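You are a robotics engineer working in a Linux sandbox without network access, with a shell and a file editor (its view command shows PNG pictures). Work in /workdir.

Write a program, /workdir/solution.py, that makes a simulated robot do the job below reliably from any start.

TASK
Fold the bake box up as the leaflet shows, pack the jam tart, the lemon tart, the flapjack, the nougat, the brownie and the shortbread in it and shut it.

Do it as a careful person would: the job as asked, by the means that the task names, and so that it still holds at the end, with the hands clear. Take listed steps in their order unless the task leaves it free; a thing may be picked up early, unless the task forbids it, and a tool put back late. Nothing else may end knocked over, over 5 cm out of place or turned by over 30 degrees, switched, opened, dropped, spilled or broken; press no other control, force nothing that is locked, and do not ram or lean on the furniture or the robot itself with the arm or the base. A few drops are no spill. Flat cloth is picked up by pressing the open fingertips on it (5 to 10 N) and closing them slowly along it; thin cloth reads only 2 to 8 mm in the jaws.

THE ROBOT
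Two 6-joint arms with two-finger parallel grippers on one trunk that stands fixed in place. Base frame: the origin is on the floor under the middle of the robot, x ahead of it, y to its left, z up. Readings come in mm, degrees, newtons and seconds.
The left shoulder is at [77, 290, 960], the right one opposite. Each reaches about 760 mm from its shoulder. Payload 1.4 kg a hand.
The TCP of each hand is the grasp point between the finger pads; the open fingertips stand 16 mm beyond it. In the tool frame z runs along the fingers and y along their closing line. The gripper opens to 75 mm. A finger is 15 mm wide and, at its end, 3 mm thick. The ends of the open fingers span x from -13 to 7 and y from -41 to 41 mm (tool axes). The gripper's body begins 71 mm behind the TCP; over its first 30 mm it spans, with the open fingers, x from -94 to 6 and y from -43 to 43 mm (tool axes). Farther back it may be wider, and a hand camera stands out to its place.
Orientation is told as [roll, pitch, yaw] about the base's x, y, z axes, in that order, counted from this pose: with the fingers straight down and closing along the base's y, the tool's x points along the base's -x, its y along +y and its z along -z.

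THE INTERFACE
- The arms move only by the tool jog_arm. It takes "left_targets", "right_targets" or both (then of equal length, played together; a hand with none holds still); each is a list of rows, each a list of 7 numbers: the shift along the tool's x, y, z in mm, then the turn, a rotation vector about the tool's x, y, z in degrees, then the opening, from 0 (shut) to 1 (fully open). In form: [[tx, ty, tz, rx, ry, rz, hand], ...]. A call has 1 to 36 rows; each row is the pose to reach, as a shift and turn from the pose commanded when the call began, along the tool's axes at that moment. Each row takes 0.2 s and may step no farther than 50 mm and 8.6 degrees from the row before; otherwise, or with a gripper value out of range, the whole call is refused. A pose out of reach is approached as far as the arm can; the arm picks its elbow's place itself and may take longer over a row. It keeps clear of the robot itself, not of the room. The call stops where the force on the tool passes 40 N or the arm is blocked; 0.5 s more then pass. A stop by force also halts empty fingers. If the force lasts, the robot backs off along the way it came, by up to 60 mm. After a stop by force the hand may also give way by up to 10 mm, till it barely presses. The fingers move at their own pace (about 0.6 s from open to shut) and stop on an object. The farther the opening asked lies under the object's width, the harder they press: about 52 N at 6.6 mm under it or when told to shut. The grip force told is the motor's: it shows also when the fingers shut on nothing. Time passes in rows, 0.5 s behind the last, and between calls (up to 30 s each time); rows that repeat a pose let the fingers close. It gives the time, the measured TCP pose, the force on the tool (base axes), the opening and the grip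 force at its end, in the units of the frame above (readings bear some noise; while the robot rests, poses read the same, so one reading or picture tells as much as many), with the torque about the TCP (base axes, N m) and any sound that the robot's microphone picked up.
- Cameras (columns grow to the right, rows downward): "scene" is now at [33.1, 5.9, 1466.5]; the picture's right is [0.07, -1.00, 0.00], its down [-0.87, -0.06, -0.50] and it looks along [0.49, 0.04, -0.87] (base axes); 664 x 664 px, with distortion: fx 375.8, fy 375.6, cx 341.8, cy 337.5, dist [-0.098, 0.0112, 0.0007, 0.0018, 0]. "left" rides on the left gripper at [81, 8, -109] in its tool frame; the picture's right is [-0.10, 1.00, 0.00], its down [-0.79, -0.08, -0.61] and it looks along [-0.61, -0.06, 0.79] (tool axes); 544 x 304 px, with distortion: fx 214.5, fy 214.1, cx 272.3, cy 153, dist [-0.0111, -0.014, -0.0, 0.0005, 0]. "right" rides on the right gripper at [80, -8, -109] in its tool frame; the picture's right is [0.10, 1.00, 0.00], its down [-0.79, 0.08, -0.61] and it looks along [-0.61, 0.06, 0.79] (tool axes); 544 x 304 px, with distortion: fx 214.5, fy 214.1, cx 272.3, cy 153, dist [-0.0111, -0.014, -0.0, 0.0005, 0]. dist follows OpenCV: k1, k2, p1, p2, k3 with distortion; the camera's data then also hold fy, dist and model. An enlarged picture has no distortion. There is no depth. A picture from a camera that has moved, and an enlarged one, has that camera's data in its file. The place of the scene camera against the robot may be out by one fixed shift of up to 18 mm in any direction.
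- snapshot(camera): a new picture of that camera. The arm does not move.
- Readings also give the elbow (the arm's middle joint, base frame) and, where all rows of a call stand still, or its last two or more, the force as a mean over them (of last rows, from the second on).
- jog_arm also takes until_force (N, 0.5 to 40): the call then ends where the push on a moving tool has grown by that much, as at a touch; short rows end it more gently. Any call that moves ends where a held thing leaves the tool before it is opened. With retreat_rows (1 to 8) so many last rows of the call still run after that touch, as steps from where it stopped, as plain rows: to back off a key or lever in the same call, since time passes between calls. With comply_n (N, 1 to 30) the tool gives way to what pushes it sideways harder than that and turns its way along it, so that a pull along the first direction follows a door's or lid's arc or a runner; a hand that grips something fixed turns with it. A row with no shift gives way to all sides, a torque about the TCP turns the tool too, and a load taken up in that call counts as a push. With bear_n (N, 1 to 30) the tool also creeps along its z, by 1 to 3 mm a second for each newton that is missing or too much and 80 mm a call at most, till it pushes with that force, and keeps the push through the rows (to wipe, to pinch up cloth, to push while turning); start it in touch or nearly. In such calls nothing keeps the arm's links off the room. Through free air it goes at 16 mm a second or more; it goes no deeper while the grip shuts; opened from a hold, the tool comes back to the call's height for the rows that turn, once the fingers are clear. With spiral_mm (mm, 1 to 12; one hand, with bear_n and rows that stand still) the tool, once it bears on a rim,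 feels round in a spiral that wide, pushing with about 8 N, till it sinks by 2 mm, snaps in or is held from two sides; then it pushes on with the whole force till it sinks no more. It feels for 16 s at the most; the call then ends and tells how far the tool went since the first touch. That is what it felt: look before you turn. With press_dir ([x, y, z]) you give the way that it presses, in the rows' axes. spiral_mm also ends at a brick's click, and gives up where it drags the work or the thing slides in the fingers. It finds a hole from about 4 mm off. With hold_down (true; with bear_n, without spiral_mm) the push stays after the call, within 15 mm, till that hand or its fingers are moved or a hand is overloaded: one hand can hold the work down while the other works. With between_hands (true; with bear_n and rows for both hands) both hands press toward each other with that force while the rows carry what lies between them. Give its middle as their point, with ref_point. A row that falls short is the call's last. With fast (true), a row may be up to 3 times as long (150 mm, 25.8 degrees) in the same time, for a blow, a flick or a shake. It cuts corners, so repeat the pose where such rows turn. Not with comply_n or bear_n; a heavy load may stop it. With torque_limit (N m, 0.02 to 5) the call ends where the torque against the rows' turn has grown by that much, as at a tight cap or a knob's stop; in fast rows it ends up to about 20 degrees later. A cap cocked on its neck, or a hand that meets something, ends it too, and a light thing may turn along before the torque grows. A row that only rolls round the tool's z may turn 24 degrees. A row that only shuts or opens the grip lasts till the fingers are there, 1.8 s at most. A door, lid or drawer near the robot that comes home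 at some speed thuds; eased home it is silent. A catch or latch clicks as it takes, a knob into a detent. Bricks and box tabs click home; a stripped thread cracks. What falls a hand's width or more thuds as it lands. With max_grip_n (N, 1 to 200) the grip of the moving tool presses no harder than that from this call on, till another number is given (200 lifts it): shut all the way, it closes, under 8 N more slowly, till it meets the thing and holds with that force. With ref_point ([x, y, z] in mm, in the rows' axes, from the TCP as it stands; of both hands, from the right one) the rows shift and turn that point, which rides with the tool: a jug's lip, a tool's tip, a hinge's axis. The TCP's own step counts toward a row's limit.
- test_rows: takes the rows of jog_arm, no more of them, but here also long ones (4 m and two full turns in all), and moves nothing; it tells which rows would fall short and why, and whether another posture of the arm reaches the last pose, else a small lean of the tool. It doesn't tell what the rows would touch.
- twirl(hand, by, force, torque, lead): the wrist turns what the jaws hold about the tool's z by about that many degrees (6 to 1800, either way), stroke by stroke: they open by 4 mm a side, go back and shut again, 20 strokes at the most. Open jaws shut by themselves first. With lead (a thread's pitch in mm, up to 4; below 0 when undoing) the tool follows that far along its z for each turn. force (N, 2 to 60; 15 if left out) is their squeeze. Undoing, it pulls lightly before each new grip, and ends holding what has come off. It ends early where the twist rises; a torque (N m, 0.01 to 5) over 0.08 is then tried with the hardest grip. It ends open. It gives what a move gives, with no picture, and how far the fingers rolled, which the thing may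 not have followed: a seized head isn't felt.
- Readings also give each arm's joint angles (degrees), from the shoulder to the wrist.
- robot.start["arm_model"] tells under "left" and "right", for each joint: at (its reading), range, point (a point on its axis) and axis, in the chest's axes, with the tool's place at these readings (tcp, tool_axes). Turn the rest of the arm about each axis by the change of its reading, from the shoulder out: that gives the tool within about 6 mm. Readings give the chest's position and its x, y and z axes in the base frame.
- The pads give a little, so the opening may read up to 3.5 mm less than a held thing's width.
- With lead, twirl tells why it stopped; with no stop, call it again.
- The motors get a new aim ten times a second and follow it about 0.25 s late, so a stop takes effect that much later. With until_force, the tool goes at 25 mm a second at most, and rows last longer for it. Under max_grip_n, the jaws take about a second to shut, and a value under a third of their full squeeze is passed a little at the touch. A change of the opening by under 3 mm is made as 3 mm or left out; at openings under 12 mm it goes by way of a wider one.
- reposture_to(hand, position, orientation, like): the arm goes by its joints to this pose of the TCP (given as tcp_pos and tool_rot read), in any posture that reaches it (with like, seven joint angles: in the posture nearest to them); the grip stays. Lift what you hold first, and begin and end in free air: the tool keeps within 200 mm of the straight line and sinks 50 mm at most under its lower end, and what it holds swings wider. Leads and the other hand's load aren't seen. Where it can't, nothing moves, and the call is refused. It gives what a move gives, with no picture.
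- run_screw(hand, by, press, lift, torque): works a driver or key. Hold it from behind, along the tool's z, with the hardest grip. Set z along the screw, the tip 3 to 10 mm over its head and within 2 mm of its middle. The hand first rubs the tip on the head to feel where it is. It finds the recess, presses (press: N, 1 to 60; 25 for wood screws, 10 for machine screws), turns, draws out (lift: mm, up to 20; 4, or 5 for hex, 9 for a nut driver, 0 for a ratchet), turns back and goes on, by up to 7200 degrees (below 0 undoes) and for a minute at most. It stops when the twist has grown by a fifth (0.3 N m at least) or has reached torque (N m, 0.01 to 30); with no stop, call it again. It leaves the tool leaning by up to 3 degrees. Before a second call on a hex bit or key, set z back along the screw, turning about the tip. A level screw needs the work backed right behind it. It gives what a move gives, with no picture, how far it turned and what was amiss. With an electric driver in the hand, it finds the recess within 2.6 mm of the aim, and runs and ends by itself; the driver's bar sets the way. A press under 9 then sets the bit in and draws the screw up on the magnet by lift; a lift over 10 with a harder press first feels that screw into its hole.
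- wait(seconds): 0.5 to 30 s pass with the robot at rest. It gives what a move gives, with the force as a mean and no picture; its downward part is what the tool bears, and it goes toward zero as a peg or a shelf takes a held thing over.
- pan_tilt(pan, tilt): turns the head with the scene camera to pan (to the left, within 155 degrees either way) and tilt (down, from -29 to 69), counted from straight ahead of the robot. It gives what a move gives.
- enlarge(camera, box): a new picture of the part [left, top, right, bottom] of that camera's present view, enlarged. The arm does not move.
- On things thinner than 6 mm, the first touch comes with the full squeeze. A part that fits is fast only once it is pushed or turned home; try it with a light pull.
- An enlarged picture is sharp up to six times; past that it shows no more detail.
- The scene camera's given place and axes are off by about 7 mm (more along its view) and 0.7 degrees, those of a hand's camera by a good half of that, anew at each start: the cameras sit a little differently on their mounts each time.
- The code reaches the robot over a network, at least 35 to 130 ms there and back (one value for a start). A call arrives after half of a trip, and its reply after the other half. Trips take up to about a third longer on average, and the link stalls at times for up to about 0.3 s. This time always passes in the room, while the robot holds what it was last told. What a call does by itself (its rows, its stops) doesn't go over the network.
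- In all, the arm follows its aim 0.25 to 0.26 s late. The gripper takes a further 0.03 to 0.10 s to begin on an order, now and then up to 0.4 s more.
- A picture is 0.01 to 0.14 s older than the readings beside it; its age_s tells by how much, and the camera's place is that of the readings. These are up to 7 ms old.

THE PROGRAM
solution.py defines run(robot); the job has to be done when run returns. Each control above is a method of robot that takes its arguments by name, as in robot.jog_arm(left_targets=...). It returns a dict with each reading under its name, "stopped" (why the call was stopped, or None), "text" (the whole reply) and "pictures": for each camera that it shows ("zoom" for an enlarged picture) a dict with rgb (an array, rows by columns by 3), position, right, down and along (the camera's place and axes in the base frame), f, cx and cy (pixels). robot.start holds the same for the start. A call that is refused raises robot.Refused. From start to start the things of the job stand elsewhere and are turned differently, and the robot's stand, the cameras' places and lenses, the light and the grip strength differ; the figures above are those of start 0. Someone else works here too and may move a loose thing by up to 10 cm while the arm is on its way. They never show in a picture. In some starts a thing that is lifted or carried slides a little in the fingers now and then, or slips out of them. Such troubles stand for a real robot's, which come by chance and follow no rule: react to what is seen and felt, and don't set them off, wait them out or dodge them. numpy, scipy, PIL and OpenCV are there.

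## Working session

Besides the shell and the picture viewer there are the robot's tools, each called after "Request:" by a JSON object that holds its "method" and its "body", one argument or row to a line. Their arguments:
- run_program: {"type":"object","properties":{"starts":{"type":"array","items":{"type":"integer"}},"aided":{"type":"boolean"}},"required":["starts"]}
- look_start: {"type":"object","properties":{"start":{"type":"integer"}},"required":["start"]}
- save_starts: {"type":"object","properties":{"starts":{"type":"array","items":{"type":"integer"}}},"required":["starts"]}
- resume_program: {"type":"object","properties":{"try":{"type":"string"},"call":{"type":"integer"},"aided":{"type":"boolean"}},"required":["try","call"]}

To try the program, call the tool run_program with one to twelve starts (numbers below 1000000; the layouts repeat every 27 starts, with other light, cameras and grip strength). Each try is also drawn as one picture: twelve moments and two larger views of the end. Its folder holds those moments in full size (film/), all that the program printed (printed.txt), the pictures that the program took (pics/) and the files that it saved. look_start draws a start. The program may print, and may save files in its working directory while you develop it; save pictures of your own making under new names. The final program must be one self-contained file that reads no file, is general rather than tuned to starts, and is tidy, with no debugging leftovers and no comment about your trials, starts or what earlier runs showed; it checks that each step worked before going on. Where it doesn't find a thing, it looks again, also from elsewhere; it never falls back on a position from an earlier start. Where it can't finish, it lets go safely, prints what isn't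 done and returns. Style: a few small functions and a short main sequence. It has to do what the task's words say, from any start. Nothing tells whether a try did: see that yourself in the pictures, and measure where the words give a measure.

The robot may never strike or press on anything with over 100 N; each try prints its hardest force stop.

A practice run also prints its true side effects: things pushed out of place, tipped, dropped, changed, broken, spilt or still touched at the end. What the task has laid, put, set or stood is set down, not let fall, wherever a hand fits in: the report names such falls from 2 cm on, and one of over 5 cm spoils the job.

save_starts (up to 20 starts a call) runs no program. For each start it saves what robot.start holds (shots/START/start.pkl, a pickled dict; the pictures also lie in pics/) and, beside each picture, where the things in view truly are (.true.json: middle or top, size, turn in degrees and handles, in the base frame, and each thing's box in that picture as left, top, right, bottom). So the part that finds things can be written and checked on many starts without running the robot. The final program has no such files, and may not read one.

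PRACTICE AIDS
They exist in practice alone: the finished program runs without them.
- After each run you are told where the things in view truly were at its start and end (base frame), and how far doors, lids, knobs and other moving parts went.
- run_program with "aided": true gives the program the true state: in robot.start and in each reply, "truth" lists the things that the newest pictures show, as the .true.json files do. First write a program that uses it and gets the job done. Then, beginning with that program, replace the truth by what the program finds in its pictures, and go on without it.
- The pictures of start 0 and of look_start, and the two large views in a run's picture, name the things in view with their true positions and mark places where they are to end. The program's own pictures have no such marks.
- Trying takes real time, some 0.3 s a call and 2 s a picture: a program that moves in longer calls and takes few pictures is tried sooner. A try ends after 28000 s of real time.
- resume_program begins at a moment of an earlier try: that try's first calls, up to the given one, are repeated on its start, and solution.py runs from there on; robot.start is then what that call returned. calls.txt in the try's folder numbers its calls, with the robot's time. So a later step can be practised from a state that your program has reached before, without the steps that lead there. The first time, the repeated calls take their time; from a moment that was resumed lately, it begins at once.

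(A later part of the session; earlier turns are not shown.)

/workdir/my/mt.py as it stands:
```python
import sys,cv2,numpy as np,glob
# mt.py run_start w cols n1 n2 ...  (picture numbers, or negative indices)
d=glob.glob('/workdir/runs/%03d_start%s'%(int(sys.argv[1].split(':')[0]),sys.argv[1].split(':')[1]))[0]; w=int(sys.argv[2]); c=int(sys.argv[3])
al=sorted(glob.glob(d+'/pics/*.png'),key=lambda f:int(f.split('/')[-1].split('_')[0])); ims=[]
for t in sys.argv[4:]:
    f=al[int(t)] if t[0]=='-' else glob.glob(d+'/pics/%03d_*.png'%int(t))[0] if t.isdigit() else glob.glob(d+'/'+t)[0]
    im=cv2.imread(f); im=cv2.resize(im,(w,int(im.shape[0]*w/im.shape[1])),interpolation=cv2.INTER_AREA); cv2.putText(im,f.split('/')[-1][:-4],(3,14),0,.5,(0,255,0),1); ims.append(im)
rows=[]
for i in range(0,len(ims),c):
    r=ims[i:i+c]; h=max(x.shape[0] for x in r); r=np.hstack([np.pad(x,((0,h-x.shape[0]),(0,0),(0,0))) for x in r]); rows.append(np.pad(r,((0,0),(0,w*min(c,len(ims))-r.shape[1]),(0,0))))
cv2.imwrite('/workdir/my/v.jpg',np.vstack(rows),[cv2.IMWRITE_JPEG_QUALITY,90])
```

```bash
cd /workdir; ls runs | tail -30; cat my/gs2.py; cat my/exp_grip5.py; cat src/f_pack.py
```

```text
086_start221
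086_start224
086_start236
086_start239
086_start241
086_start242
087_start243
087_start244
087_start245
087_start246
087_start247
087_start248
087_start249
087_start250
087_start251
087_start252
087_start253
087_start266
089_start247
089_start253
089_start270
089_start271
089_start272
089_start273
089_start275
089_start276
089_start277
089_start278
089_start279
089_start281
import glob,collections,numpy as np
for run in ('082','083'):
    R=collections.defaultdict(list)
    for f in glob.glob('/workdir/runs/%s_*/log.txt'%run):
        for l in open(f):
            if l.startswith('R '):
                _,m,n,rest=l.replace('!','').split(' ',3)
                R[m]+=[[tuple(map(float,t.split('/')[:2])) for t in r.split()] for r in rest.split('|')]
    for m,v in sorted(R.items()):
        v=np.array(v); q=[1,10,50,90,97,100]
        print(run,m,len(v),'depth',np.percentile(v[:,:,0].max(1),q).round(1),'force',np.percentile(v[:,1:,1].max(1),q).round(1),'end',np.percentile(v[:,-1,1],[1,10,50]).round(1))
        if run=='083' and m in 'bgkhj':
            ALL=globals().setdefault('ALL',[]); ALL+=[(x[0,0],x[:,0].max(),x[1:,1].max()) for x in v]
A=np.array(ALL)
for lo in np.arange(-2.5,0.5,.5):
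    k=(A[:,0]>=lo)&(A[:,0]<lo+.5)
    if k.sum(): print(lo,k.sum(),np.percentile(A[k,1],[10,50,90,99]).round(1),np.percentile(A[k,2],[50,90,99]).round(1))
import sys; sys.path.insert(0,'/workdir')
import dev,core
from core import *
def trial(job,name,m):
    arms=job.arms; hand='right'; lean=15
    above = pick_pose(name, job.food[name], *best_pick(job, hand, name, lean)[1]).shifted(50 * UP, 75)
    arms.travel(hand, above)
    sight = job.look_at_food(hand, name)
    style = best_pick(job, hand, name, lean, above.R)[1]
    pose = pick_pose(name, job.food[name], *style)
    lag = arms.follow(hand, [pose.shifted(35 * UP), pose.shifted(22 * UP)], 3)
    arms.follow(hand, [pose.shifted(-11 * UP)], 3, lag)
    higher = np.clip(arms.pose(hand).p[2] - pose.p[2] + 5, -6, 14)
    pose = pose.shifted(higher * sight / max(sight[2], 0.35) - UP); size=pose.gap-PLAY
    arms.follow(hand,[pose,pose],3,lag); rows=[]
    def go(*rows,**k):
        t=arms.reply['time_s']
        arms.reply=job.robot.jog_arm(right_targets=[[0,0,z,0,0,0,g/75] for z,g in rows],**k)
        return '%.1f/%.1f/%.1f'%(size-arms.gap(hand),arms.reply[hand+'_finger_force'],arms.reply['time_s']-t)+'!'*bool(arms.reply['stopped'])
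    for i in range(24):
        r=[go((0,size+14+(i*.37)%1),max_grip_n=200)]
        if m!='r': r=[go((0,size+.5))]
        g=size-2.6
        if m=='g':
            r+=[go((0,0),max_grip_n=1)]; g=0
            if arms.gap(hand)<size-4 or arms.reply[hand+'_finger_force']>2.8: g=arms.gap(hand); go((0,g),max_grip_n=200)
        else: r+=[go((0,g),max_grip_n=1 if m=='p' else 200)]
        r+=[go((-5,g),(-10,g),(-10,g),(-5,g),(1,g),(0,g))]
        rows.append(' '.join(r))
    dev.out('R',m,name[:2],' | '.join(rows))
    arms.lose_track(); arms.move(hand,[pose,pose,pose.shifted(60*UP)],10,max_grip_n=200); arms.anchor(hand)
def probe(job):
    job.arms.park(*HANDS); job.robot.pan_tilt(pan=6,tilt=62)
    for b in ([100,150,560,420],[150,220,350,380]): job.robot.enlarge(camera='scene',box=b)
    for p,t in ((60,20),(0,40),(6,62)):
        job.robot.pan_tilt(pan=p,tilt=t); job.arms.wait(5); job.robot.snapshot(camera='scene')
    for h in HANDS: job.robot.snapshot(camera=h)
def steps(job):
    if job.robot.start['pictures']['scene']['rgb'].mean()>170:
        yield probe,
        return
    yield get_ready,
    k=int(abs(job.robot.start['right_tcp_pos'][0])*10); ms=['gpqr'[(i+k)%4] for i in range(6)]
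    print(' '.join(n[:2]+':'+m for n,m in zip(FOOD,ms)))
    for n,m in zip(FOOD,ms): yield trial,n,m
def run(robot): core.TRIES=2; dev.run(robot,False,steps)


PAD, PLAY = np.array([-3, 0, 11.0]), 20


def pick_pose(name, spot, twist, lean):
    """The open jaws round a pastry that lies at the spot."""
    length, width, height = FOOD[name][:3]
    return Pose(spot[:3] + height / 2 * UP, aim(spot[3] + twist, lean, 0), PLAY + (length if twist % 180 else width), tool_point=PAD)


def best_pick(job, hand, name, liked=15, facing=None):
    """How well this hand can take the pastry, and in which style."""
    things = np.vstack([job.box.balls()] + [[*(spot[:3] + 9 * UP), 21] for n, spot in job.food.items() if n != name])
    options = []
    for twist, lean in itertools.product(range(0, 360, 15 if 'tart' in name else 90), range(-20, 46, 5)):
        pose = pick_pose(name, job.food[name], twist, lean)
        cost = 0.3 * abs(lean - liked) + (FOOD[name].length + PLAY - pose.gap) + 2 * max(0, 6 - room_round(pose, things))
        cost += 0 if facing is None else 0.2 * np.linalg.norm(spin_of(facing.T @ pose.R))
        options.append((min(reach(hand, [pose, pose.shifted(50 * UP)]), 20) - cost, (twist, lean)))
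    return max(options)


def in_box(box, spot):
    """A spot's coordinates (u, v) on the box's base, or None where it lies outside."""
    R, t = box.frame('base')
    place = ((spot[:3] - t) @ R)[:2]
    return place if np.all(np.abs(place) < [88, 74]) else None


def free_slot(job, name):
    """The pastry's own slot, or the nearest free place where another pastry has come to lie on it."""
    places = np.array([FOOD[name].slot, *itertools.product(range(-54, 55, 6), range(-36, 37, 6))])
    room = cdist(places, [*job.packed.values(), (999, 999)]).min(1)
    return places[np.argmax(np.minimum(room, 46) - 0.03 * np.linalg.norm(places - places[0], axis=1))]


def slot_pose(box, name, slot, twist, lean, gap):
    return Pose(box.at(*slot, CARD + FOOD[name].height / 2), aim(box.place[2] + twist, lean, 0), gap, tool_point=PAD)


def slot_work(box, name, slot, hand, liked):
    """The ways to set a pastry down, at best with the lean that it was taken with."""
    def keys(box, *style):
        return [slot_pose(box, name, slot, *style, FOOD[name].length + 6).shifted(height * UP) for height in (0, 62)]
    styles = {(twist, lean): 0.5 * abs(lean - liked) for twist in range(0, 360, 90) for lean in range(-5, 41, 5)}
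    return Work(box, keys, styles, (), hands=[hand])


def close_lightly(arms, hand, pose, lag):
    """Shuts the jaws with the least force from the pastry's size on. They go by jerks, so a firm grip is held where it is."""
    size = pose.gap - PLAY
    for force in (1, 1.5, 2):
        arms.follow(hand, [pose, pose], 3, lag)
        for pose.gap, most in ((size + 0.5, 200), (0, force)):
            arms.move(hand, [pose], max_grip_n=most)
        note('  took it - - %.1f' % (size - arms.gap(hand)), hand)
        if arms.gap(hand) < size - 13:
            break
        firm = arms.gap(hand) < size - 4 or arms.reply[hand + '_finger_force'] > 2.8
        if firm:
            pose.gap = arms.gap(hand)
            arms.move(hand, [pose], max_grip_n=200)
        if firm or arms.gap(hand) < size - 1.4:
            return pose.shifted(0 * UP)
        pose = pose.shifted(2 * UP, size + 10)
    raise Trouble('the fingers do not close on the pastry')


def pick_up(job, hand, name, lean):
    """Looks at a pastry from above, feels for what it stands on and takes it in a light grip. Gives the pose and its lean."""
    arms = job.arms
    above = pick_pose(name, job.food[name], *best_pick(job, hand, name, lean)[1]).shifted(50 * UP, 75)
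    arms.travel(hand, above)
    sight = job.look_at_food(hand, name)
    style = best_pick(job, hand, name, lean, above.R)[1]
    pose = pick_pose(name, job.food[name], *style)
    lag = arms.follow(hand, [pose.shifted(35 * UP), pose.shifted(22 * UP)], 3)
    arms.follow(hand, [pose.shifted(-11 * UP)], 3, lag)
    higher = np.clip(arms.pose(hand).p[2] - pose.p[2] + 5, -6, 14)
    note('  felt %.1f' % higher)
    return close_lightly(arms, hand, pose.shifted(higher * sight / max(sight[2], 0.35) - UP), lag), style[1]


def set_down(arms, hand, pose):
    """Lowers a pastry and opens the fingers just as it lands."""
    lag = arms.follow(hand, [pose.shifted(height * UP) for height in (55, 30, 14)], 3)
    way = [pose.shifted(0 * UP)] + [pose.shifted(0 * UP, arms.gap(hand) + 10)] * 4
    way[0].extra = way[1].extra = lag
    note('  put', hand)
    arms.laden = False
    arms.move(hand, way[:1] + way, 7)
    arms.move(hand, [way[1].shifted(60 * UP)], 7, max_grip_n=200)


def best_carrier(job, name, slot):
    """The work at the slot for the hand that best reaches the pastry."""
    options = []
    for hand in HANDS:
        score, (_, lean) = best_pick(job, hand, name)
        work = slot_work(job.box, name, slot, hand, lean)
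        options += [(score + 0.1 * plan_here(work, job.box, job.table)[0], hand, work)] * int(score > -15)
    note('picks %s' % [(round(o[0]), o[1]) for o in options])
    if not options:
        raise Trouble(f'no hand reaches the {name}')
    return max(options)[2]


def carry(job, name, slot):
    """Carries a pastry to its slot, just over the walls. If the box is not ready for it, it is put back."""
    arms = job.arms
    hand, style = job.stage(best_carrier(job, name, slot))
    taken, lean = pick_up(job, hand, name, style[1])
    arms.laden, goal = True, slot_pose(job.box, name, slot, *style, taken.gap)
    try:
        arms.travel(hand, goal.shifted(70 * UP), 80)
        job.check_box()
        set_down(arms, hand, goal.shifted(0.2 * abs(lean - style[1]) * UP))
    except Trouble:
        if arms.laden:
            arms.travel(hand, taken.shifted(70 * UP), 80)
            set_down(arms, hand, taken)
        raise
    finally:
        arms.laden = False


def pack(job, name):
    """Puts a pastry in the box, unless it lies there, and sees to it that it has not stayed behind."""
    slot = in_box(job.box, job.find_food(name)[name])
    if slot is None:
        slot = free_slot(job, name)
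        carry(job, name, slot)
        job.food[name] = np.r_[job.box.at(*slot), 0]
        now = job.find_food().get(name)
        if now is not None and in_box(job.box, now) is None:
            raise Trouble(f'the {name} has not come along')
    job.packed[name] = slot
```

```bash
cd /workdir; cat > my/gs3.py <<'E'
import glob,collections,numpy as np
R=collections.defaultdict(list);P=collections.defaultdict(list)
for f in sorted(glob.glob('/workdir/runs/089_*/log.txt')):
    for l in open(f):
        if l.startswith('R '):
            _,m,n,rest=l.replace('!','').split(' ',3)
            v=[[tuple(map(float,t.split('/'))) for t in r.split()] for r in rest.split('|')]
            R[m]+=v; P[m].append((f.split('/')[-2][-3:],n,np.array(v)))
q=[1,10,50,90,97,100]
for m,v in sorted(R.items()):
    v=np.array(v)
    print(m,len(v))
    for i,t in enumerate(('before','closed','lifted')):
        print('  ',t,'depth',np.percentile(v[:,i,0],q).round(1),'force',np.percentile(v[:,i,1],q).round(1),'time',np.percentile(v[:,i,2],q).round(1))
for m in 'gpqr':
    for s,n,v in P[m]:
        print(m,s,n,'d',np.percentile(v[:,2,0],[0,25,50,75,100]).round(1),'f',np.percentile(v[:,2,1],[0,25,50,75,100]).round(1), 'f1max',v[:,1,1].max())
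E
python3 my/gs3.py; ls runs/089_start253/pics
```

```text
g 456
   before depth [-1.  -0.9 -0.5 -0.1  0.   0.1] force [0.  0.  0.1 0.1 0.3 1.1] time [0.7 0.9 1.  1.  1.1 1.6]
   closed depth [ 1.7  2.   2.8  4.8  7.3 44. ] force [ 0.4  0.8  1.6  3.4  5.1 27.9] time [0.7 0.9 1.  1.4 1.6 3.5]
   lifted depth [ 1.7  2.   2.9  5.3  7.4 44. ] force [ 0.2  0.7  1.6  3.5  5.5 27.8] time [1.7 1.7 1.8 1.8 1.9 2.6]
p 384
   before depth [-1.  -0.9 -0.6 -0.1 -0.1  0.1] force [0.  0.  0.1 0.1 0.2 0.5] time [0.7 0.9 1.  1.  1.1 5.5]
   closed depth [1.7 2.  2.7 3.5 3.8 5.7] force [0.  0.  0.8 2.  2.5 5.8] time [0.7 0.8 1.2 1.3 1.5 1.8]
   lifted depth [1.7 2.  2.7 3.5 3.9 4.4] force [0.  0.  0.8 1.9 2.4 4.1] time [1.1 1.7 1.8 1.8 1.9 2.4]
q 336
   before depth [-1.  -0.9 -0.6 -0.2 -0.1  0. ] force [0.  0.  0.1 0.2 0.2 0.6] time [0.7 0.9 1.  1.  1.1 5.6]
   closed depth [1.4 2.2 2.6 3.8 4.4 7.8] force [ 0.   0.   0.6  2.4  3.2 23.8] time [0.7 0.8 1.2 1.3 1.4 1.8]
   lifted depth [1.6 2.2 2.5 3.7 4.2 4.4] force [ 0.   0.   0.7  2.5  3.1 11.2] time [1.7 1.7 1.8 1.8 2.  2.4]
r 408
   before depth [-15.4 -14.9 -14.5 -13.9 -13.6 -13.5] force [0.  0.  0.1 0.1 0.2 0.4] time [0.9 0.9 1.  1.1 1.4 1.8]
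   closed depth [2.2 2.4 2.6 4.1 4.4 4.4] force [0.  0.  0.7 2.5 3.3 3.9] time [0.9 0.9 1.  1.3 5.5 5.7]
   lifted depth [2.2 2.4 2.6 4.1 4.4 4.4] force [0.  0.  0.6 2.6 3.1 4.5] time [1.1 1.7 1.8 1.8 1.9 2.3]
g 247 no d [1.9 2.6 2.9 3.4 8.6] f [ 0.2  1.3  1.4  1.7 10.6] f1max 16.6
g 270 ja d [1.8 2.2 2.7 3.1 4.7] f [0.7 1.2 1.6 1.9 3.1] f1max 3.6
g 270 br d [1.9 2.1 2.9 3.5 6.3] f [1.  1.4 1.8 2.7 6.9] f1max 19.0
g 271 fl d [1.8 2.1 2.5 2.5 3.5] f [0.8 1.3 1.4 1.9 3. ] f1max 2.4
g 272 ja d [1.9 2.2 2.6 2.8 5.5] f [0.4 0.8 1.  1.3 3. ] f1max 1.8
g 272 br d [1.6 2.1 2.7 3.1 3.4] f [1.4 1.8 2.  2.3 3.2] f1max 3.9
g 273 le d [2.  2.4 2.8 4.2 9.1] f [ 0.4  0.7  1.1  2.6 17.9] f1max 11.6
g 273 sh d [1.8 3.9 5.1 5.9 7.7] f [0.5 1.2 1.5 2.1 4.1] f1max 6.1
g 275 le d [1.9 2.4 2.7 3.  3.7] f [0.3 1.1 1.3 1.7 2.6] f1max 2.3
g 275 sh d [ 2.1  3.   3.3 44.  44. ] f [ 0.   1.7  2.4  3.7 27.8] f1max 27.9
g 276 ja d [2.3 2.5 2.9 5.6 8.2] f [0.1 0.7 1.2 3.9 7.3] f1max 6.9
g 276 br d [1.7 2.1 2.5 3.4 4.8] f [1.1 1.6 2.  3.1 5.1] f1max 5.5
g 277 fl d [1.7 2.4 2.9 3.2 4.8] f [0.6 1.5 2.  2.4 3.9] f1max 3.9
g 278 le d [1.7 2.3 2.9 3.6 6.4] f [0.3 0.9 1.4 2.1 4.9] f1max 5.7
g 278 sh d [1.8 2.5 3.1 4.6 4.9] f [0.7 1.5 2.  3.4 4.1] f1max 4.3
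g 279 le d [2.  2.2 2.4 3.2 6.6] f [0.1 0.7 0.8 1.4 5.3] f1max 1.8
g 279 sh d [2.  2.4 3.1 3.6 5. ] f [0.8 1.5 2.  2.3 4.6] f1max 3.7
g 281 ja d [2.5 2.9 3.1 3.6 6.7] f [0.1 0.7 1.  1.6 4.8] f1max 3.9
g 281 br d [1.9 2.5 3.  3.4 5.9] f [0.8 1.4 1.8 2.4 5.6] f1max 4.7
p 247 ja d [1.7 2.2 2.8 3.2 3.9] f [0.  0.2 1.1 1.6 2.4] f1max 2.1
p 247 br d [2.2 2.5 3.  3.  3.4] f [0.  0.1 0.1 0.2 3.5] f1max 2.4
p 270 le d [1.8 2.2 2.7 2.9 4.3] f [0.3 0.9 1.1 1.2 1.5] f1max 5.8
p 270 sh d [1.9 2.6 2.8 3.2 4. ] f [0.  0.1 1.  1.8 2.4] f1max 2.2
p 271 no d [1.9 2.2 2.8 3.2 4. ] f [0.  0.1 0.1 0.4 2. ] f1max 2.1
p 272 le d [1.9 2.3 2.6 3.1 4.3] f [0.  0.4 0.7 0.9 1.5] f1max 2.8
p 272 sh d [1.9 2.2 2.2 3.  4.4] f [0.  0.2 0.6 1.1 1.8] f1max 2.1
p 273 fl d [1.7 2.  2.4 2.8 4.3] f [0.  0.3 0.8 1.2 4.1] f1max 4.4
p 275 fl d [2.  2.2 2.7 3.  3.7] f [0.  0.8 1.2 1.4 2.3] f1max 2.0
p 276 le d [1.7 2.5 2.7 3.  4. ] f [0.  0.  0.2 1.  2.8] f1max 2.9
p 276 sh d [1.8 2.8 3.  3.1 3.5] f [0.  1.1 2.  2.1 2.9] f1max 2.9
p 277 no d [2.  2.4 2.8 3.1 3.5] f [0.  0.8 1.1 1.6 3. ] f1max 3.0
p 278 fl d [1.7 2.  2.9 3.2 4.2] f [0.  0.7 1.1 1.5 2.4] f1max 3.0
p 279 fl d [1.8 2.2 2.4 2.8 4.2] f [0.  0.2 1.2 1.9 3.2] f1max 3.4
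p 281 le d [1.9 2.7 2.7 3.4 3.6] f [0.  0.1 0.2 0.8 1.2] f1max 1.1
p 281 sh d [2.  2.4 3.  3.3 3.7] f [0.  0.1 0.5 0.7 2. ] f1max 1.7
q 247 le d [1.4 2.6 3.  4.2 4.4] f [ 0.1  0.5  1.2  1.8 11.2] f1max 2.3
q 247 sh d [2.1 2.1 2.1 3.  4. ] f [0.  0.  0.1 0.4 2.7] f1max 2.4
q 270 fl d [2.2 2.8 3.1 3.4 3.8] f [1.5 2.2 2.3 2.7 3. ] f1max 3.1
q 271 ja d [2.5 2.5 2.5 2.5 2.8] f [0.  0.1 0.1 0.4 1.3] f1max 1.3
q 271 br d [1.6 2.3 2.3 2.7 4.1] f [0.  0.3 0.5 1.4 3.3] f1max 3.7
q 272 fl d [2.4 2.4 2.5 3.  4.4] f [0.  0.6 0.9 1.6 2.6] f1max 2.5
q 273 no d [2.3 2.5 2.6 2.7 4.1] f [0.  0.2 1.8 2.4 3.4] f1max 3.8
q 275 no d [1.7 2.2 2.4 2.6 2.9] f [0.  0.7 1.3 1.6 2.8] f1max 23.8
q 276 fl d [1.5 2.7 2.7 2.7 4.2] f [0.  0.  0.1 1.6 3.5] f1max 4.7
q 277 ja d [2.5 2.5 2.5 2.5 2.9] f [0.  0.  0.1 0.5 1.6] f1max 0.9
q 277 br d [2.3 2.3 2.7 3.4 4.2] f [0.  0.  1.5 2.8 3.5] f1max 3.7
q 278 no d [2.2 2.5 3.1 3.1 4.4] f [0.  0.1 0.2 1.6 2.7] f1max 3.0
q 279 no d [2.4 2.4 2.7 2.8 4.4] f [0.1 0.6 1.  1.8 3.1] f1max 2.9
q 281 fl d [1.7 2.5 2.5 2.7 3.8] f [0.  0.1 0.6 0.8 2.6] f1max 2.4
r 247 fl d [2.5 3.  3.2 3.4 3.9] f [0.  0.1 1.9 2.1 2.5] f1max 2.4
r 270 no d [2.  3.2 3.3 4.1 4.4] f [0.8 2.1 2.3 2.7 3.1] f1max 2.9
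r 271 le d [2.5 2.8 2.8 2.8 4.2] f [0.  0.1 0.2 1.1 2.9] f1max 2.6
r 271 sh d [2.4 2.4 2.4 2.7 2.7] f [0.1 0.3 0.4 0.6 1.8] f1max 2.6
r 272 no d [2.1 2.3 2.4 2.6 4.1] f [0.  0.2 0.3 0.8 3.1] f1max 3.5
r 273 ja d [2.4 2.4 2.6 3.9 4.3] f [0.  0.1 1.  2.2 2.5] f1max 2.9
r 273 br d [2.1 2.5 2.5 2.5 4. ] f [0.  0.  0.1 1.4 3.1] f1max 3.7
r 275 ja d [2.2 3.7 4.2 4.4 4.4] f [0.8 1.7 2.1 2.4 2.7] f1max 2.8
r 275 br d [2.4 2.5 2.7 2.7 4.2] f [0.  0.3 0.8 2.2 4.5] f1max 3.7
r 276 no d [2.2 2.6 2.6 4.1 4.3] f [0.  1.6 2.3 3.4 3.9] f1max 3.9
r 277 le d [2.5 2.5 2.5 2.5 4. ] f [0.  0.1 0.1 0.9 2.7] f1max 2.0
r 277 sh d [2.6 2.6 2.6 2.6 3.7] f [0.  0.  0.1 1.6 2.8] f1max 2.6
r 278 ja d [2.6 2.6 2.6 2.6 4.2] f [0.  0.  0.1 0.7 2.1] f1max 1.9
r 278 br d [2.4 2.7 3.3 3.4 4.2] f [0.  1.1 2.3 2.7 3.3] f1max 3.4
r 279 ja d [2.2 2.4 2.4 3.  4.4] f [0.  0.1 0.2 1.4 2.7] f1max 2.3
r 279 br d [2.4 2.4 2.4 2.5 3.2] f [0.  0.  0.1 1.8 2.9] f1max 3.0
r 281 no d [2.4 2.4 2.4 2.8 3.7] f [0.  0.  0.1 1.4 2.6] f1max 2.7
000_left.json
000_left.png
000_right.json
000_right.png
000_scene.json
000_scene.png
008_zoom.json
008_zoom.png
009_zoom.json
009_zoom.png
013_scene.json
013_scene.png
017_scene.json
017_scene.png
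021_scene.json
021_scene.png
022_left.json
022_left.png
023_right.json
023_right.png
```

```bash
cd /workdir; cat src/a_arm.py
```

```text
import contextlib
import copy
import itertools
import math
import re
from typing import NamedTuple

import cv2
import numpy as np
from scipy.ndimage import gaussian_filter, map_coordinates
from scipy.optimize import least_squares
from scipy.spatial import ConvexHull
from scipy.spatial.distance import cdist
from scipy.spatial.transform import Rotation

# Lengths are in mm, angles in degrees, forces in newtons.
HANDS = ('left', 'right')
SHOULDER = {'left': np.array([60, 300, 960.0]), 'right': np.array([60, -300, 960.0])}
LIMITS = np.array([[-140, -88, 24, -88, -88, -118], [140, 118, 175, 88, 88, 118]])
STIFFNESS = np.array([80, 80, 80, 10, 10, 10]) * 1000.0
LEVERS = np.array([400, 400, 350, 220, 170, 60])
FRICTION = np.array([0.17, 0.45, 0.4, 0.3, 0.27, 0.25])
DOWN = np.diag([-1.0, 1.0, -1.0])
X, Y, UP = np.eye(3)
TIP = np.array([-2, 0, 15.5])
TABLE, CARD = 740.0, 2.8


class Trouble(Exception):
    """A step cannot go on."""


def other(hand):
    return HANDS[hand == 'left']


def unit(v):
    return v / np.linalg.norm(v, axis=-1, keepdims=True)


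def turn(axis, angle):
    """The rotation matrices about an axis, for one angle or an array of them."""
    x, y, z = axis
    K = np.array([[0, -z, y], [z, 0, -x], [-y, x, 0]]) / np.sqrt(x * x + y * y + z * z)
    a = np.radians(angle)[..., None, None]
    return np.eye(3) + np.sin(a) * K + (1 - np.cos(a)) * (K @ K)


def spun(vector):
    return Rotation.from_rotvec(vector, degrees=True).as_matrix()


def spin_of(R):
    return Rotation.from_matrix(R).as_rotvec(degrees=True)


def polar(a, b, angle):
    return a * np.cos(np.radians(angle)) + b * np.sin(np.radians(angle))


def aim(azimuth, tilt, roll):
    """The fingers point down, lean by tilt toward azimuth, and are rolled about themselves."""
    return turn(UP, azimuth) @ turn(-Y, tilt) @ turn(UP, roll) @ DOWN


def chain(hand, q):
    """The joints' places and axes, the TCP and the tool's axes at these joint angles."""
    p, R, points, axes = SHOULDER[hand], np.eye(3), [], []
    for axis, angle, link in zip((UP, Y, Y, Y, UP, X), q - [0, 0, 90, 0, 0, 0],
                                 ((20, 0, 0), (0, 0, 264), (245, 0, 60), (74, 0, 0), (0, 0, 0), (166.3, 0, -44))):
        points.append(p)
        axes.append(R @ axis)
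        R = R @ turn(axis, angle)
        p = p + R @ link
    return np.array(points), np.array(axes), p, R @ turn(Y, 90)


def forward(hand, q):
    return chain(hand, q)[2:]


def inverse(hand, p, R):
    """The joint angles of tool poses, and how many degrees each pose keeps from the nearest limit."""
    w = p - 166.3 * R[..., 2] - 44 * R[..., 0] - SHOULDER[hand]
    azimuth = np.degrees(np.arctan2(w[..., 1], w[..., 0]))
    R = turn(UP, -azimuth) @ R
    yaw = np.degrees(np.arcsin(np.clip(R[..., 1, 2], -1, 1)))
    pitch = np.arctan2(-R[..., 0, 2], -R[..., 2, 2]) + np.pi / 2
    r, h = np.hypot(w[..., 0], w[..., 1]) - 20 - 74 * np.cos(pitch), w[..., 2] + 74 * np.sin(pitch)
    d, a, b = np.minimum(np.hypot(r, h), 514.1), 264.0, 252.2
    shoulder = 90 - np.degrees(np.arctan2(h, r) + np.arccos(np.clip((a * a + d * d - b * b) / (2 * a * d), -1, 1)))
    elbow = 193.76 - np.degrees(np.arccos(np.clip((a * a + b * b - d * d) / (2 * a * b), -1, 1)))
    pitch = np.degrees(pitch)
    M = np.swapaxes(turn(Y, pitch) @ turn(UP, yaw) @ turn(Y, 90), -1, -2) @ R
    roll = np.degrees(np.arctan2(M[..., 1, 0], M[..., 0, 0]))
    q = np.stack([azimuth, shoulder, elbow, pitch - shoulder - elbow + 90, yaw, roll], -1)
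    return q, np.minimum(np.minimum(q - LIMITS[0], LIMITS[1] - q).min(-1), a + b - np.hypot(r, h))


class Pose:
    """A hand's true pose and opening, with the force that it is to exert at a point."""

    def __init__(self, point, R, gap, force=(0, 0, 0), tool_point=TIP):
        self.point, self.R, self.gap, self.force = np.array(point, float), R, gap, np.array(force, float)
        self.p, self.extra = self.point - R @ tool_point, np.zeros(6)

    def shifted(self, by, gap=None):
        return Pose(self.p + self.R @ TIP + by, self.R, self.gap if gap is None else gap)

    def finger(self, sign):
        return self.p + self.R @ (TIP + sign * self.gap / 2 * Y)

    def hull(self):
        """Points all over the hand and its camera."""
        return (HAND + self.gap / 2 * np.outer(FINGER_SIDE, Y)) @ self.R.T + self.p


def hand_shape():
    """Points on the shut hand in the tool's axes, and the way each goes as it opens."""
    points = []
    for z, x0, thick in ((15.5, -8, 3.5), (5, -15, 5), (-5, -22, 7), (-17, -31, 10), (-30, -42, 14), (-42, -52, 19), (-55, -68, 25)):
        points += [(x, s * y, z, s) for x in np.linspace(x0, 5, 2 - x0 // 20) for s in (-1, 1) for y in (0, thick)]
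    points += [(x, y, z, 0) for x in np.linspace(-94, 6, 5) for y in np.linspace(-55, 55, 5) for z in (-72, -100)]
    points += [(-44 + 32 * np.cos(a), 32 * np.sin(a), z, 0) for a in np.arange(6) * np.pi / 3 for z in (-130, -160, -190)]
    points += [(88 + x, y, -118 + z, 0) for x in (-17, 17) for y in (-22, 22) for z in (-17, 17)]
    points += [(x, 0, -149 + 0.3 * x, 0) for x in (10, 40)]
    return np.array(points)[:, :3], np.array(points)[:, 3]


HAND, FINGER_SIDE = hand_shape()
CORNERS = np.array([*itertools.product((-94, 6), (-55, 55), (-72, -100)), *itertools.product([105], (-22, 22), (-101, -135)), TIP])


def arm_balls(hand, poses):
    """Balls (x, y, z, radius) that cover the arm and its hand in these poses."""
    balls = []
    for pose in poses:
        joints = chain(hand, inverse(hand, pose.p, pose.R)[0])[0]
        line = np.vstack([np.linspace(joints[1], joints[2], 5), np.linspace(joints[2], joints[3], 6), joints[4]])
        balls += [np.c_[line, [66] * 5 + [50] * 7], np.c_[pose.hull(), np.full(len(HAND), 3)]]
    return np.vstack(balls)


def arm_parts(hand, pose):
    """Groups of points whose outlines cover the arm in a picture."""
    hull, (joints, axes) = pose.hull(), chain(hand, inverse(hand, pose.p, pose.R)[0])[:2]
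    ball = 62 * np.vstack([np.eye(3), -np.eye(3), unit(np.array(list(itertools.product((-1, 1), repeat=3))))])
    kink = 0.73 * joints[2] + 0.27 * joints[3] + 0.18 * np.cross(joints[3] - joints[2], axes[2])
    links = [np.vstack([end + ball for end in ends]) for ends in (joints[1:3], [kink, *joints[2:4]], joints[3:5])]
    return [hull[FINGER_SIDE == 1], hull[FINGER_SIDE == -1], hull[(FINGER_SIDE == 0) & (HAND[:, 0] < 8)], hull[HAND[:, 0] > 8]] + links


def clearance(a, b):
    return (cdist(a[:, :3], b[:, :3]) - a[:, 3:] - b[:, 3]).min()


def leeway(hand, p, R):
    """How far tool poses keep from the joints' limits and from the board that the arms stand on."""
    x, z = (R[..., k, :] @ CORNERS.T + p[..., k, None] for k in (0, 2))
    return np.minimum(inverse(hand, p, R)[1], 0.8 * np.maximum(x - 182, z - 888).min(-1))


def reach(hand, poses):
    return leeway(hand, np.array([x.p for x in poses]), np.array([x.R for x in poses])).min()


def in_steps(stations, step):
    """The rows (place, axes, opening) that lead from the first station through the others, slowly near the table."""
    rows = []
    for (p0, R0, g0), (p1, R1, g1) in zip(stations, stations[1:]):
        spin, most = spin_of(R0.T @ R1), min(step, 14 if min(p0[2], p1[2]) < TABLE + 70 else 45)
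        n = int(max(np.linalg.norm(p1 - p0) / most, np.linalg.norm(spin) / min(8, step))) + 1
        rows += [(p0 + t * (p1 - p0), R0 @ spun(t * spin), g0 + t * (g1 - g0)) for t in np.arange(1, n + 1) / n]
    return rows


def way_over(hand, here, goal, height):
    """The poses that lead up, across by the joints, and down to the goal."""
    def raised(pose, most=np.inf):
        high = pose.shifted(np.clip(TABLE + height - pose.point[2], 0, most) * UP)
        home = unit((SHOULDER[hand] - high.p) * [1, 1, 0])
        for _ in range(15):
            if inverse(hand, high.p, high.R)[0][2] >= LIMITS[0, 2] + 3:
                break
            high = high.shifted(8 * home)
        return high
    start, end = (inverse(hand, pose.p, pose.R)[0] for pose in (raised(here), raised(goal)))
    across = [forward(hand, q) for q in np.linspace(start, end, int(np.abs(start - end).max() / 7) + 2)]
    return [raised(here, 60), raised(here)] + [raised(Pose(p + R @ TIP, R, goal.gap)) for p, R in across[1:]] + [raised(goal, 60), goal]


class Arms:
    """Moves the hands by true poses: it allows for the joints' zero errors and for their give under load."""

    def __init__(self, robot):
        self.robot, self.reply = robot, robot.start
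        self.zero = {h: np.zeros(6) for h in HANDS}
        self.laden, self.clicks = False, 0
        self.lose_track()

    def lose_track(self):
        """At the start and after a stop, only the readings tell what the arms were last told."""
        self.told = {h: (*self.read(h), self.gap(h)) for h in HANDS}
        self.trail = {h: self.joints(h) - self.zero[h] for h in HANDS}
        self.unsure = set(HANDS)

    def read(self, hand):
        R = Rotation.from_euler('xyz', self.reply[hand + '_tool_rot'], degrees=True).as_matrix() @ DOWN
        return np.array(self.reply[hand + '_tcp_pos'], float), R

    def gap(self, hand):
        return self.reply[hand + '_finger_gap']

    def joints(self, hand):
        return inverse(hand, *self.read(hand))[0] + self.zero[hand]

    def pose(self, hand):
        p, R = forward(hand, self.joints(hand))
        return Pose(p + R @ TIP, R, self.gap(hand))

    def posture(self, hand, pose):
        """The joint angles for a pose. Where the wrist does not bend so far, the fingertips still go to their place."""
        q, (low, high) = inverse(hand, pose.p, pose.R)[0], (0.985 * LIMITS + self.zero[hand])[:, 3:]
        for _ in range(3):
            if np.any((q[3:] < low) | (q[3:] > high)):
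                R = forward(hand, np.r_[q[:3], np.clip(q[3:], low, high)])[1]
                q = inverse(hand, pose.point + R @ pose.R.T @ (pose.p - pose.point), R)[0]
        return q

    def command(self, hand, pose):
        q = self.posture(hand, pose)
        points, axes = chain(hand, q)[:2]
        give = np.degrees(np.cross(axes, pose.point - points) @ pose.force / STIFFNESS)
        q = q - self.zero[hand]
        self.trail[hand] = np.clip(self.trail[hand], q - FRICTION, q + FRICTION)
        return (*forward(hand, np.clip(2 * q - self.trail[hand] + give + pose.extra, *0.985 * LIMITS)), pose.gap)

    def move(self, hand, way, step=30.0, **options):
        """Goes through these poses, by at most step mm in a row. A slip of card or a row that falls short does not end it."""
        rows = in_steps([self.told[hand]] + [self.command(hand, pose) for pose in way], step)
        while rows:
            due, rows = len(rows), in_steps([self.told[hand]] + rows, step)
            count, (p0, R0, _) = math.ceil(len(rows) / math.ceil(len(rows) / 36)), self.told[hand]
            targets = [[*map(float, R0.T @ (p - p0)), *map(float, spin_of(R0.T @ R)), float(np.clip(g / 75, 0, 1))] for p, R, g in rows[:count]]
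            self.reply = self.robot.jog_arm(**{hand + '_targets': targets}, **options)
            self.told[hand], stop, short = rows[count - 1], self.reply['stopped'], self.reply['text'].partition('out of reach')[2]
            self.clicks += self.reply['text'].count('click')
            if stop or short:
                self.lose_track()
                note('STOP ' + (stop or short[30:].split(chr(10))[0])[:90], hand)
                lost = self.laden and (self.gap(hand) < 12 or self.reply[hand + '_finger_force'] < 0.3)
                if stop and (lost or 'left the tool' not in stop):
                    self.laden &= not lost
                    raise Trouble(f'the {hand} arm was stopped: {stop}')
                count = int(re.search(r'row (\d+)', f'{stop or short} row {count}')[1])
                self.anchor(hand)
            rows = rows[max(count, len(rows) - due + 1):]

    def follow(self, hand, way, most=8.0, extra=np.zeros(6), tries=1, **options):
        """Goes pose by pose, and makes up for what the soft joints lag with up to so much more force."""
        for pose in way:
            for _ in range(tries):
                pose.extra = extra
                self.move(hand, [pose], 14, **options)
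                extra = extra + 0.8 * (self.posture(hand, pose) - self.joints(hand))
                extra = extra / max(1, np.abs(np.radians(extra) * STIFFNESS / LEVERS).max() / most)
                if np.linalg.norm(self.pose(hand).p - pose.p) < 7:
                    break
        return extra

    def travel(self, hand, goal, height=130):
        """Goes to the goal over the top of things, and slowly where it is low."""
        way = way_over(hand, self.pose(hand).shifted(0 * UP, self.told[hand][2]), goal, height)
        idle = arm_balls(other(hand), [self.pose(other(hand))])
        room = [clearance(arm_balls(hand, [pose]), idle) for pose in way]
        if min(room) < min(8, room[0] - 3):
            raise Trouble(f'the other arm is in the way of the {hand} one')
        self.move(hand, way, 45)

    def park(self, *hands):
        for hand in hands:
            if np.linalg.norm(self.pose(hand).p - PARKED[hand].p) > 30:
                self.travel(hand, PARKED[hand])
            if hand in self.unsure:
                self.anchor(hand)

    def anchor(self, hand):
        """Rows count from the pose last commanded, which only an absolute move makes known."""
        p, R = self.told[hand][:2]
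        self.reply = self.robot.reposture_to(hand=hand, position=p.tolist(), like=list(self.reply[hand + '_joint angles']),
                                             orientation=Rotation.from_matrix(R @ DOWN).as_euler('xyz', degrees=True).tolist())
        self.unsure.discard(hand)

    def wait(self, seconds):
        self.reply = self.robot.wait(seconds=seconds)


# From here the hands' cameras overlook the box, and the arms hide nothing from the head.
PARKED = {'left': Pose([254, 495, 995], aim(-25, 31, 8), 75), 'right': Pose([310, -350, 1075], aim(25, 34, 5), 75)}
```

```bash
cd /workdir; ls my/exp_grip*; for r in 082 083; do f=$(ls -d runs/${r}_* | head -1); sed -n '/def go/,/dev.out/p' $f/solution.py; done; python3 my/gs2.py; cat >> my/gs3.py <<'E'
print()
for m in 'gpr':
    v=np.array(R[m])
    for lo in np.arange(1.5,6,.4):
        k=(v[:,2,0]>=lo)&(v[:,2,0]<lo+.4)
        if k.sum(): print(m,round(lo,1),k.sum(),np.percentile(v[k,2,1],[0,10,25,50,75,90,100]).round(1))
E
python3 my/gs3.py | tail -32
```

```text
my/exp_grip.py
my/exp_grip2.py
my/exp_grip3.py
my/exp_grip5.py
my/exp_grip_last.py
    def go(*rows,**k):
        t=arms.reply['time_s']
        arms.reply=job.robot.jog_arm(right_targets=[[0,0,z,0,0,0,g/75] for z,g in rows],**k)
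        return s()+'/%.1f'%(arms.reply['time_s']-t)+'!'*bool(arms.reply['stopped'])
    s=lambda: '%.1f/%.1f'%(size-arms.gap(hand),arms.reply[hand+'_finger_force'])
    def w(): arms.wait(.5); return s()
    for i in range(22):
        d=(i*.37)%1
        go((0,size+12),max_grip_n=200)
        r=[go((0,size+(6+3*d if m=='i' else .5+1.5*d)))]
        r+=[go((-1,0),(0,size-3),max_grip_n=1) if m=='j' else go((0,0),max_grip_n=1)]
        r+=[go((0,arms.gap(hand)),max_grip_n=200) if m=='g' else go((0,arms.gap(hand))) if m=='k' else go((-8,0),(0,0)) if m=='h' else w(), w()]
        rows.append(' '.join(r))
    dev.out('R',m,name[:2],' | '.join(rows))
082 a 120 depth [ 1.2  1.6  4.3  6.8  8.7 10.3] force [ 0.5  0.9  1.9  4.   6.6 19.4] end [0.5 0.9 1.9]
082 b 120 depth [0.2 1.2 2.2 6.  6.6 9.1] force [ 0.3  0.7  1.3  3.8  4.4 12.2] end [0.3 0.7 1.3]
082 c 120 depth [3.3 3.8 4.5 6.  6.3 7. ] force [ 0.1  0.7  2.1  4.5  5.3 39.6] end [0.  0.3 1.8]
082 d 120 depth [-1.1  1.5  4.8  5.6  6.6 10.4] force [ 0.   0.3  1.6  3.6  4.5 18.4] end [0.  0.3 1.6]
082 e 120 depth [-2.   1.6  4.2  5.3  5.8  6.3] force [ 0.1  0.5  1.8  4.8  6.5 12.2] end [0.  0.4 1.5]
082 f 120 depth [ 3.   3.6  4.6  5.9  9.9 11.1] force [ 0.   0.1  1.6  4.4 11.1 20.8] end [0.  0.1 1.6]
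083 b 132 depth [ 1.2  1.6  2.4  5.4  6.  10.4] force [ 0.7  1.   1.4  3.1  5.2 13.9] end [0.2 0.6 1.2]
083 g 132 depth [0.9 1.4 2.2 4.8 6.  6.4] force [0.7 1.  1.6 4.2 5.2 7.3] end [0.2 0.6 1.3]
083 h 132 depth [-1.9  0.3  2.   5.1 36.  36. ] force [ 0.7  1.2  2.3  4.3 14.4 43.6] end [0.3 0.8 1.9]
083 i 132 depth [ 1.   1.5  4.   7.4  8.6 11.2] force [ 0.7  1.   2.   5.3  8.8 21. ] end [0.3 0.7 1.7]
083 j 132 depth [1.  1.6 2.6 5.1 5.6 9.4] force [ 0.1  0.6  1.4  2.6 14.3 41.4] end [0.  0.1 1. ]
083 k 132 depth [0.9 1.5 2.4 5.6 6.8 8.4] force [ 0.7  0.9  1.5  4.2  6.5 16.8] end [0.4 0.5 1.2]
-2.5 30 [1.5 3.4 4.5 5.1] [1.5 3.6 4.6]
-2.0 142 [ 1.2  3.8  5.6 25. ] [ 2.2  5.2 31.9]
-1.5 217 [ 1.4  2.2  5.4 31.6] [ 1.4  3.6 24.2]
-1.0 169 [1.9 2.1 4.8 9.7] [ 1.5  2.7 10.8]
-0.5 87 [2.2 2.6 5.4 6.2] [1.6 3.5 5.4]
0.0 12 [0.3 3.2 3.7 5. ] [2.4 4.6 5.2]
r 278 br d [2.4 2.7 3.3 3.4 4.2] f [0.  1.1 2.3 2.7 3.3] f1max 3.4
r 279 ja d [2.2 2.4 2.4 3.  4.4] f [0.  0.1 0.2 1.4 2.7] f1max 2.3
r 279 br d [2.4 2.4 2.4 2.5 3.2] f [0.  0.  0.1 1.8 2.9] f1max 3.0
r 281 no d [2.4 2.4 2.4 2.8 3.7] f [0.  0.  0.1 1.4 2.6] f1max 2.7

g 1.5 21 [0.3 0.8 1.  1.4 1.5 1.9 2.6]
g 1.9 83 [0.1 0.6 0.8 1.1 1.4 1.7 2. ]
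g 2.3 85 [0.1 0.5 0.8 1.2 1.6 1.9 2.4]
g 2.7 84 [0.1 0.8 1.1 1.5 1.9 2.2 3.2]
g 3.1 70 [0.8 1.3 1.7 2.2 2.4 2.7 3.4]
g 3.5 31 [1.  1.3 1.8 2.2 2.5 2.7 3.5]
g 3.9 4 [2.6 2.7 2.9 3.6 4.2 4.3 4.4]
g 4.3 11 [2.9 3.1 3.2 3.5 4.2 4.3 4.8]
g 4.7 15 [0.8 1.9 3.4 3.5 3.8 4.9 5.1]
g 5.1 6 [0.5 0.6 0.8 1.  1.3 2.8 4.3]
g 5.5 7 [1.3 1.5 2.  3.  3.8 3.9 3.9]
g 5.9 5 [1.3 1.6 2.  2.1 5.6 6.3 6.8]
p 1.5 12 [0.1 0.4 0.8 1.  1.3 1.5 1.9]
p 1.9 82 [0.  0.  0.1 0.6 1.1 1.3 1.8]
p 2.3 79 [0.  0.  0.1 0.7 1.2 1.7 2.3]
p 2.7 102 [0.  0.  0.1 0.6 1.3 1.8 2.3]
p 3.1 66 [0.  0.1 0.7 1.2 2.  2.4 3.5]
p 3.5 29 [0.  0.  0.1 1.  1.9 2.5 3. ]
p 3.9 10 [0.  0.  0.  0.3 2.  2.8 3. ]
p 4.3 4 [0.8 0.8 0.9 1.2 2.1 3.3 4.1]
r 1.9 12 [0.  0.1 0.1 0.2 1.4 2.  2.1]
r 2.3 213 [0.  0.  0.  0.1 0.8 1.6 2.5]
r 2.7 61 [0.  0.  0.1 0.2 0.8 1.8 2.6]
r 3.1 37 [1.9 2.  2.1 2.4 2.6 2.9 3.1]
r 3.5 24 [1.3 2.  2.2 2.4 2.7 3.  3.2]
r 3.9 41 [0.1 1.9 2.1 2.5 3.1 3.5 4.5]
r 4.3 20 [1.5 2.  2.1 2.4 2.5 2.8 3.9]
```

```bash
cd /workdir; python3 my/mt.py 089:253 500 4 pics/000_scene.png pics/008_zoom.png pics/009_zoom.png pics/013_scene.png pics/017_scene.png pics/021_scene.png pics/022_left.png pics/023_right.png
```

```text
(no output)
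```

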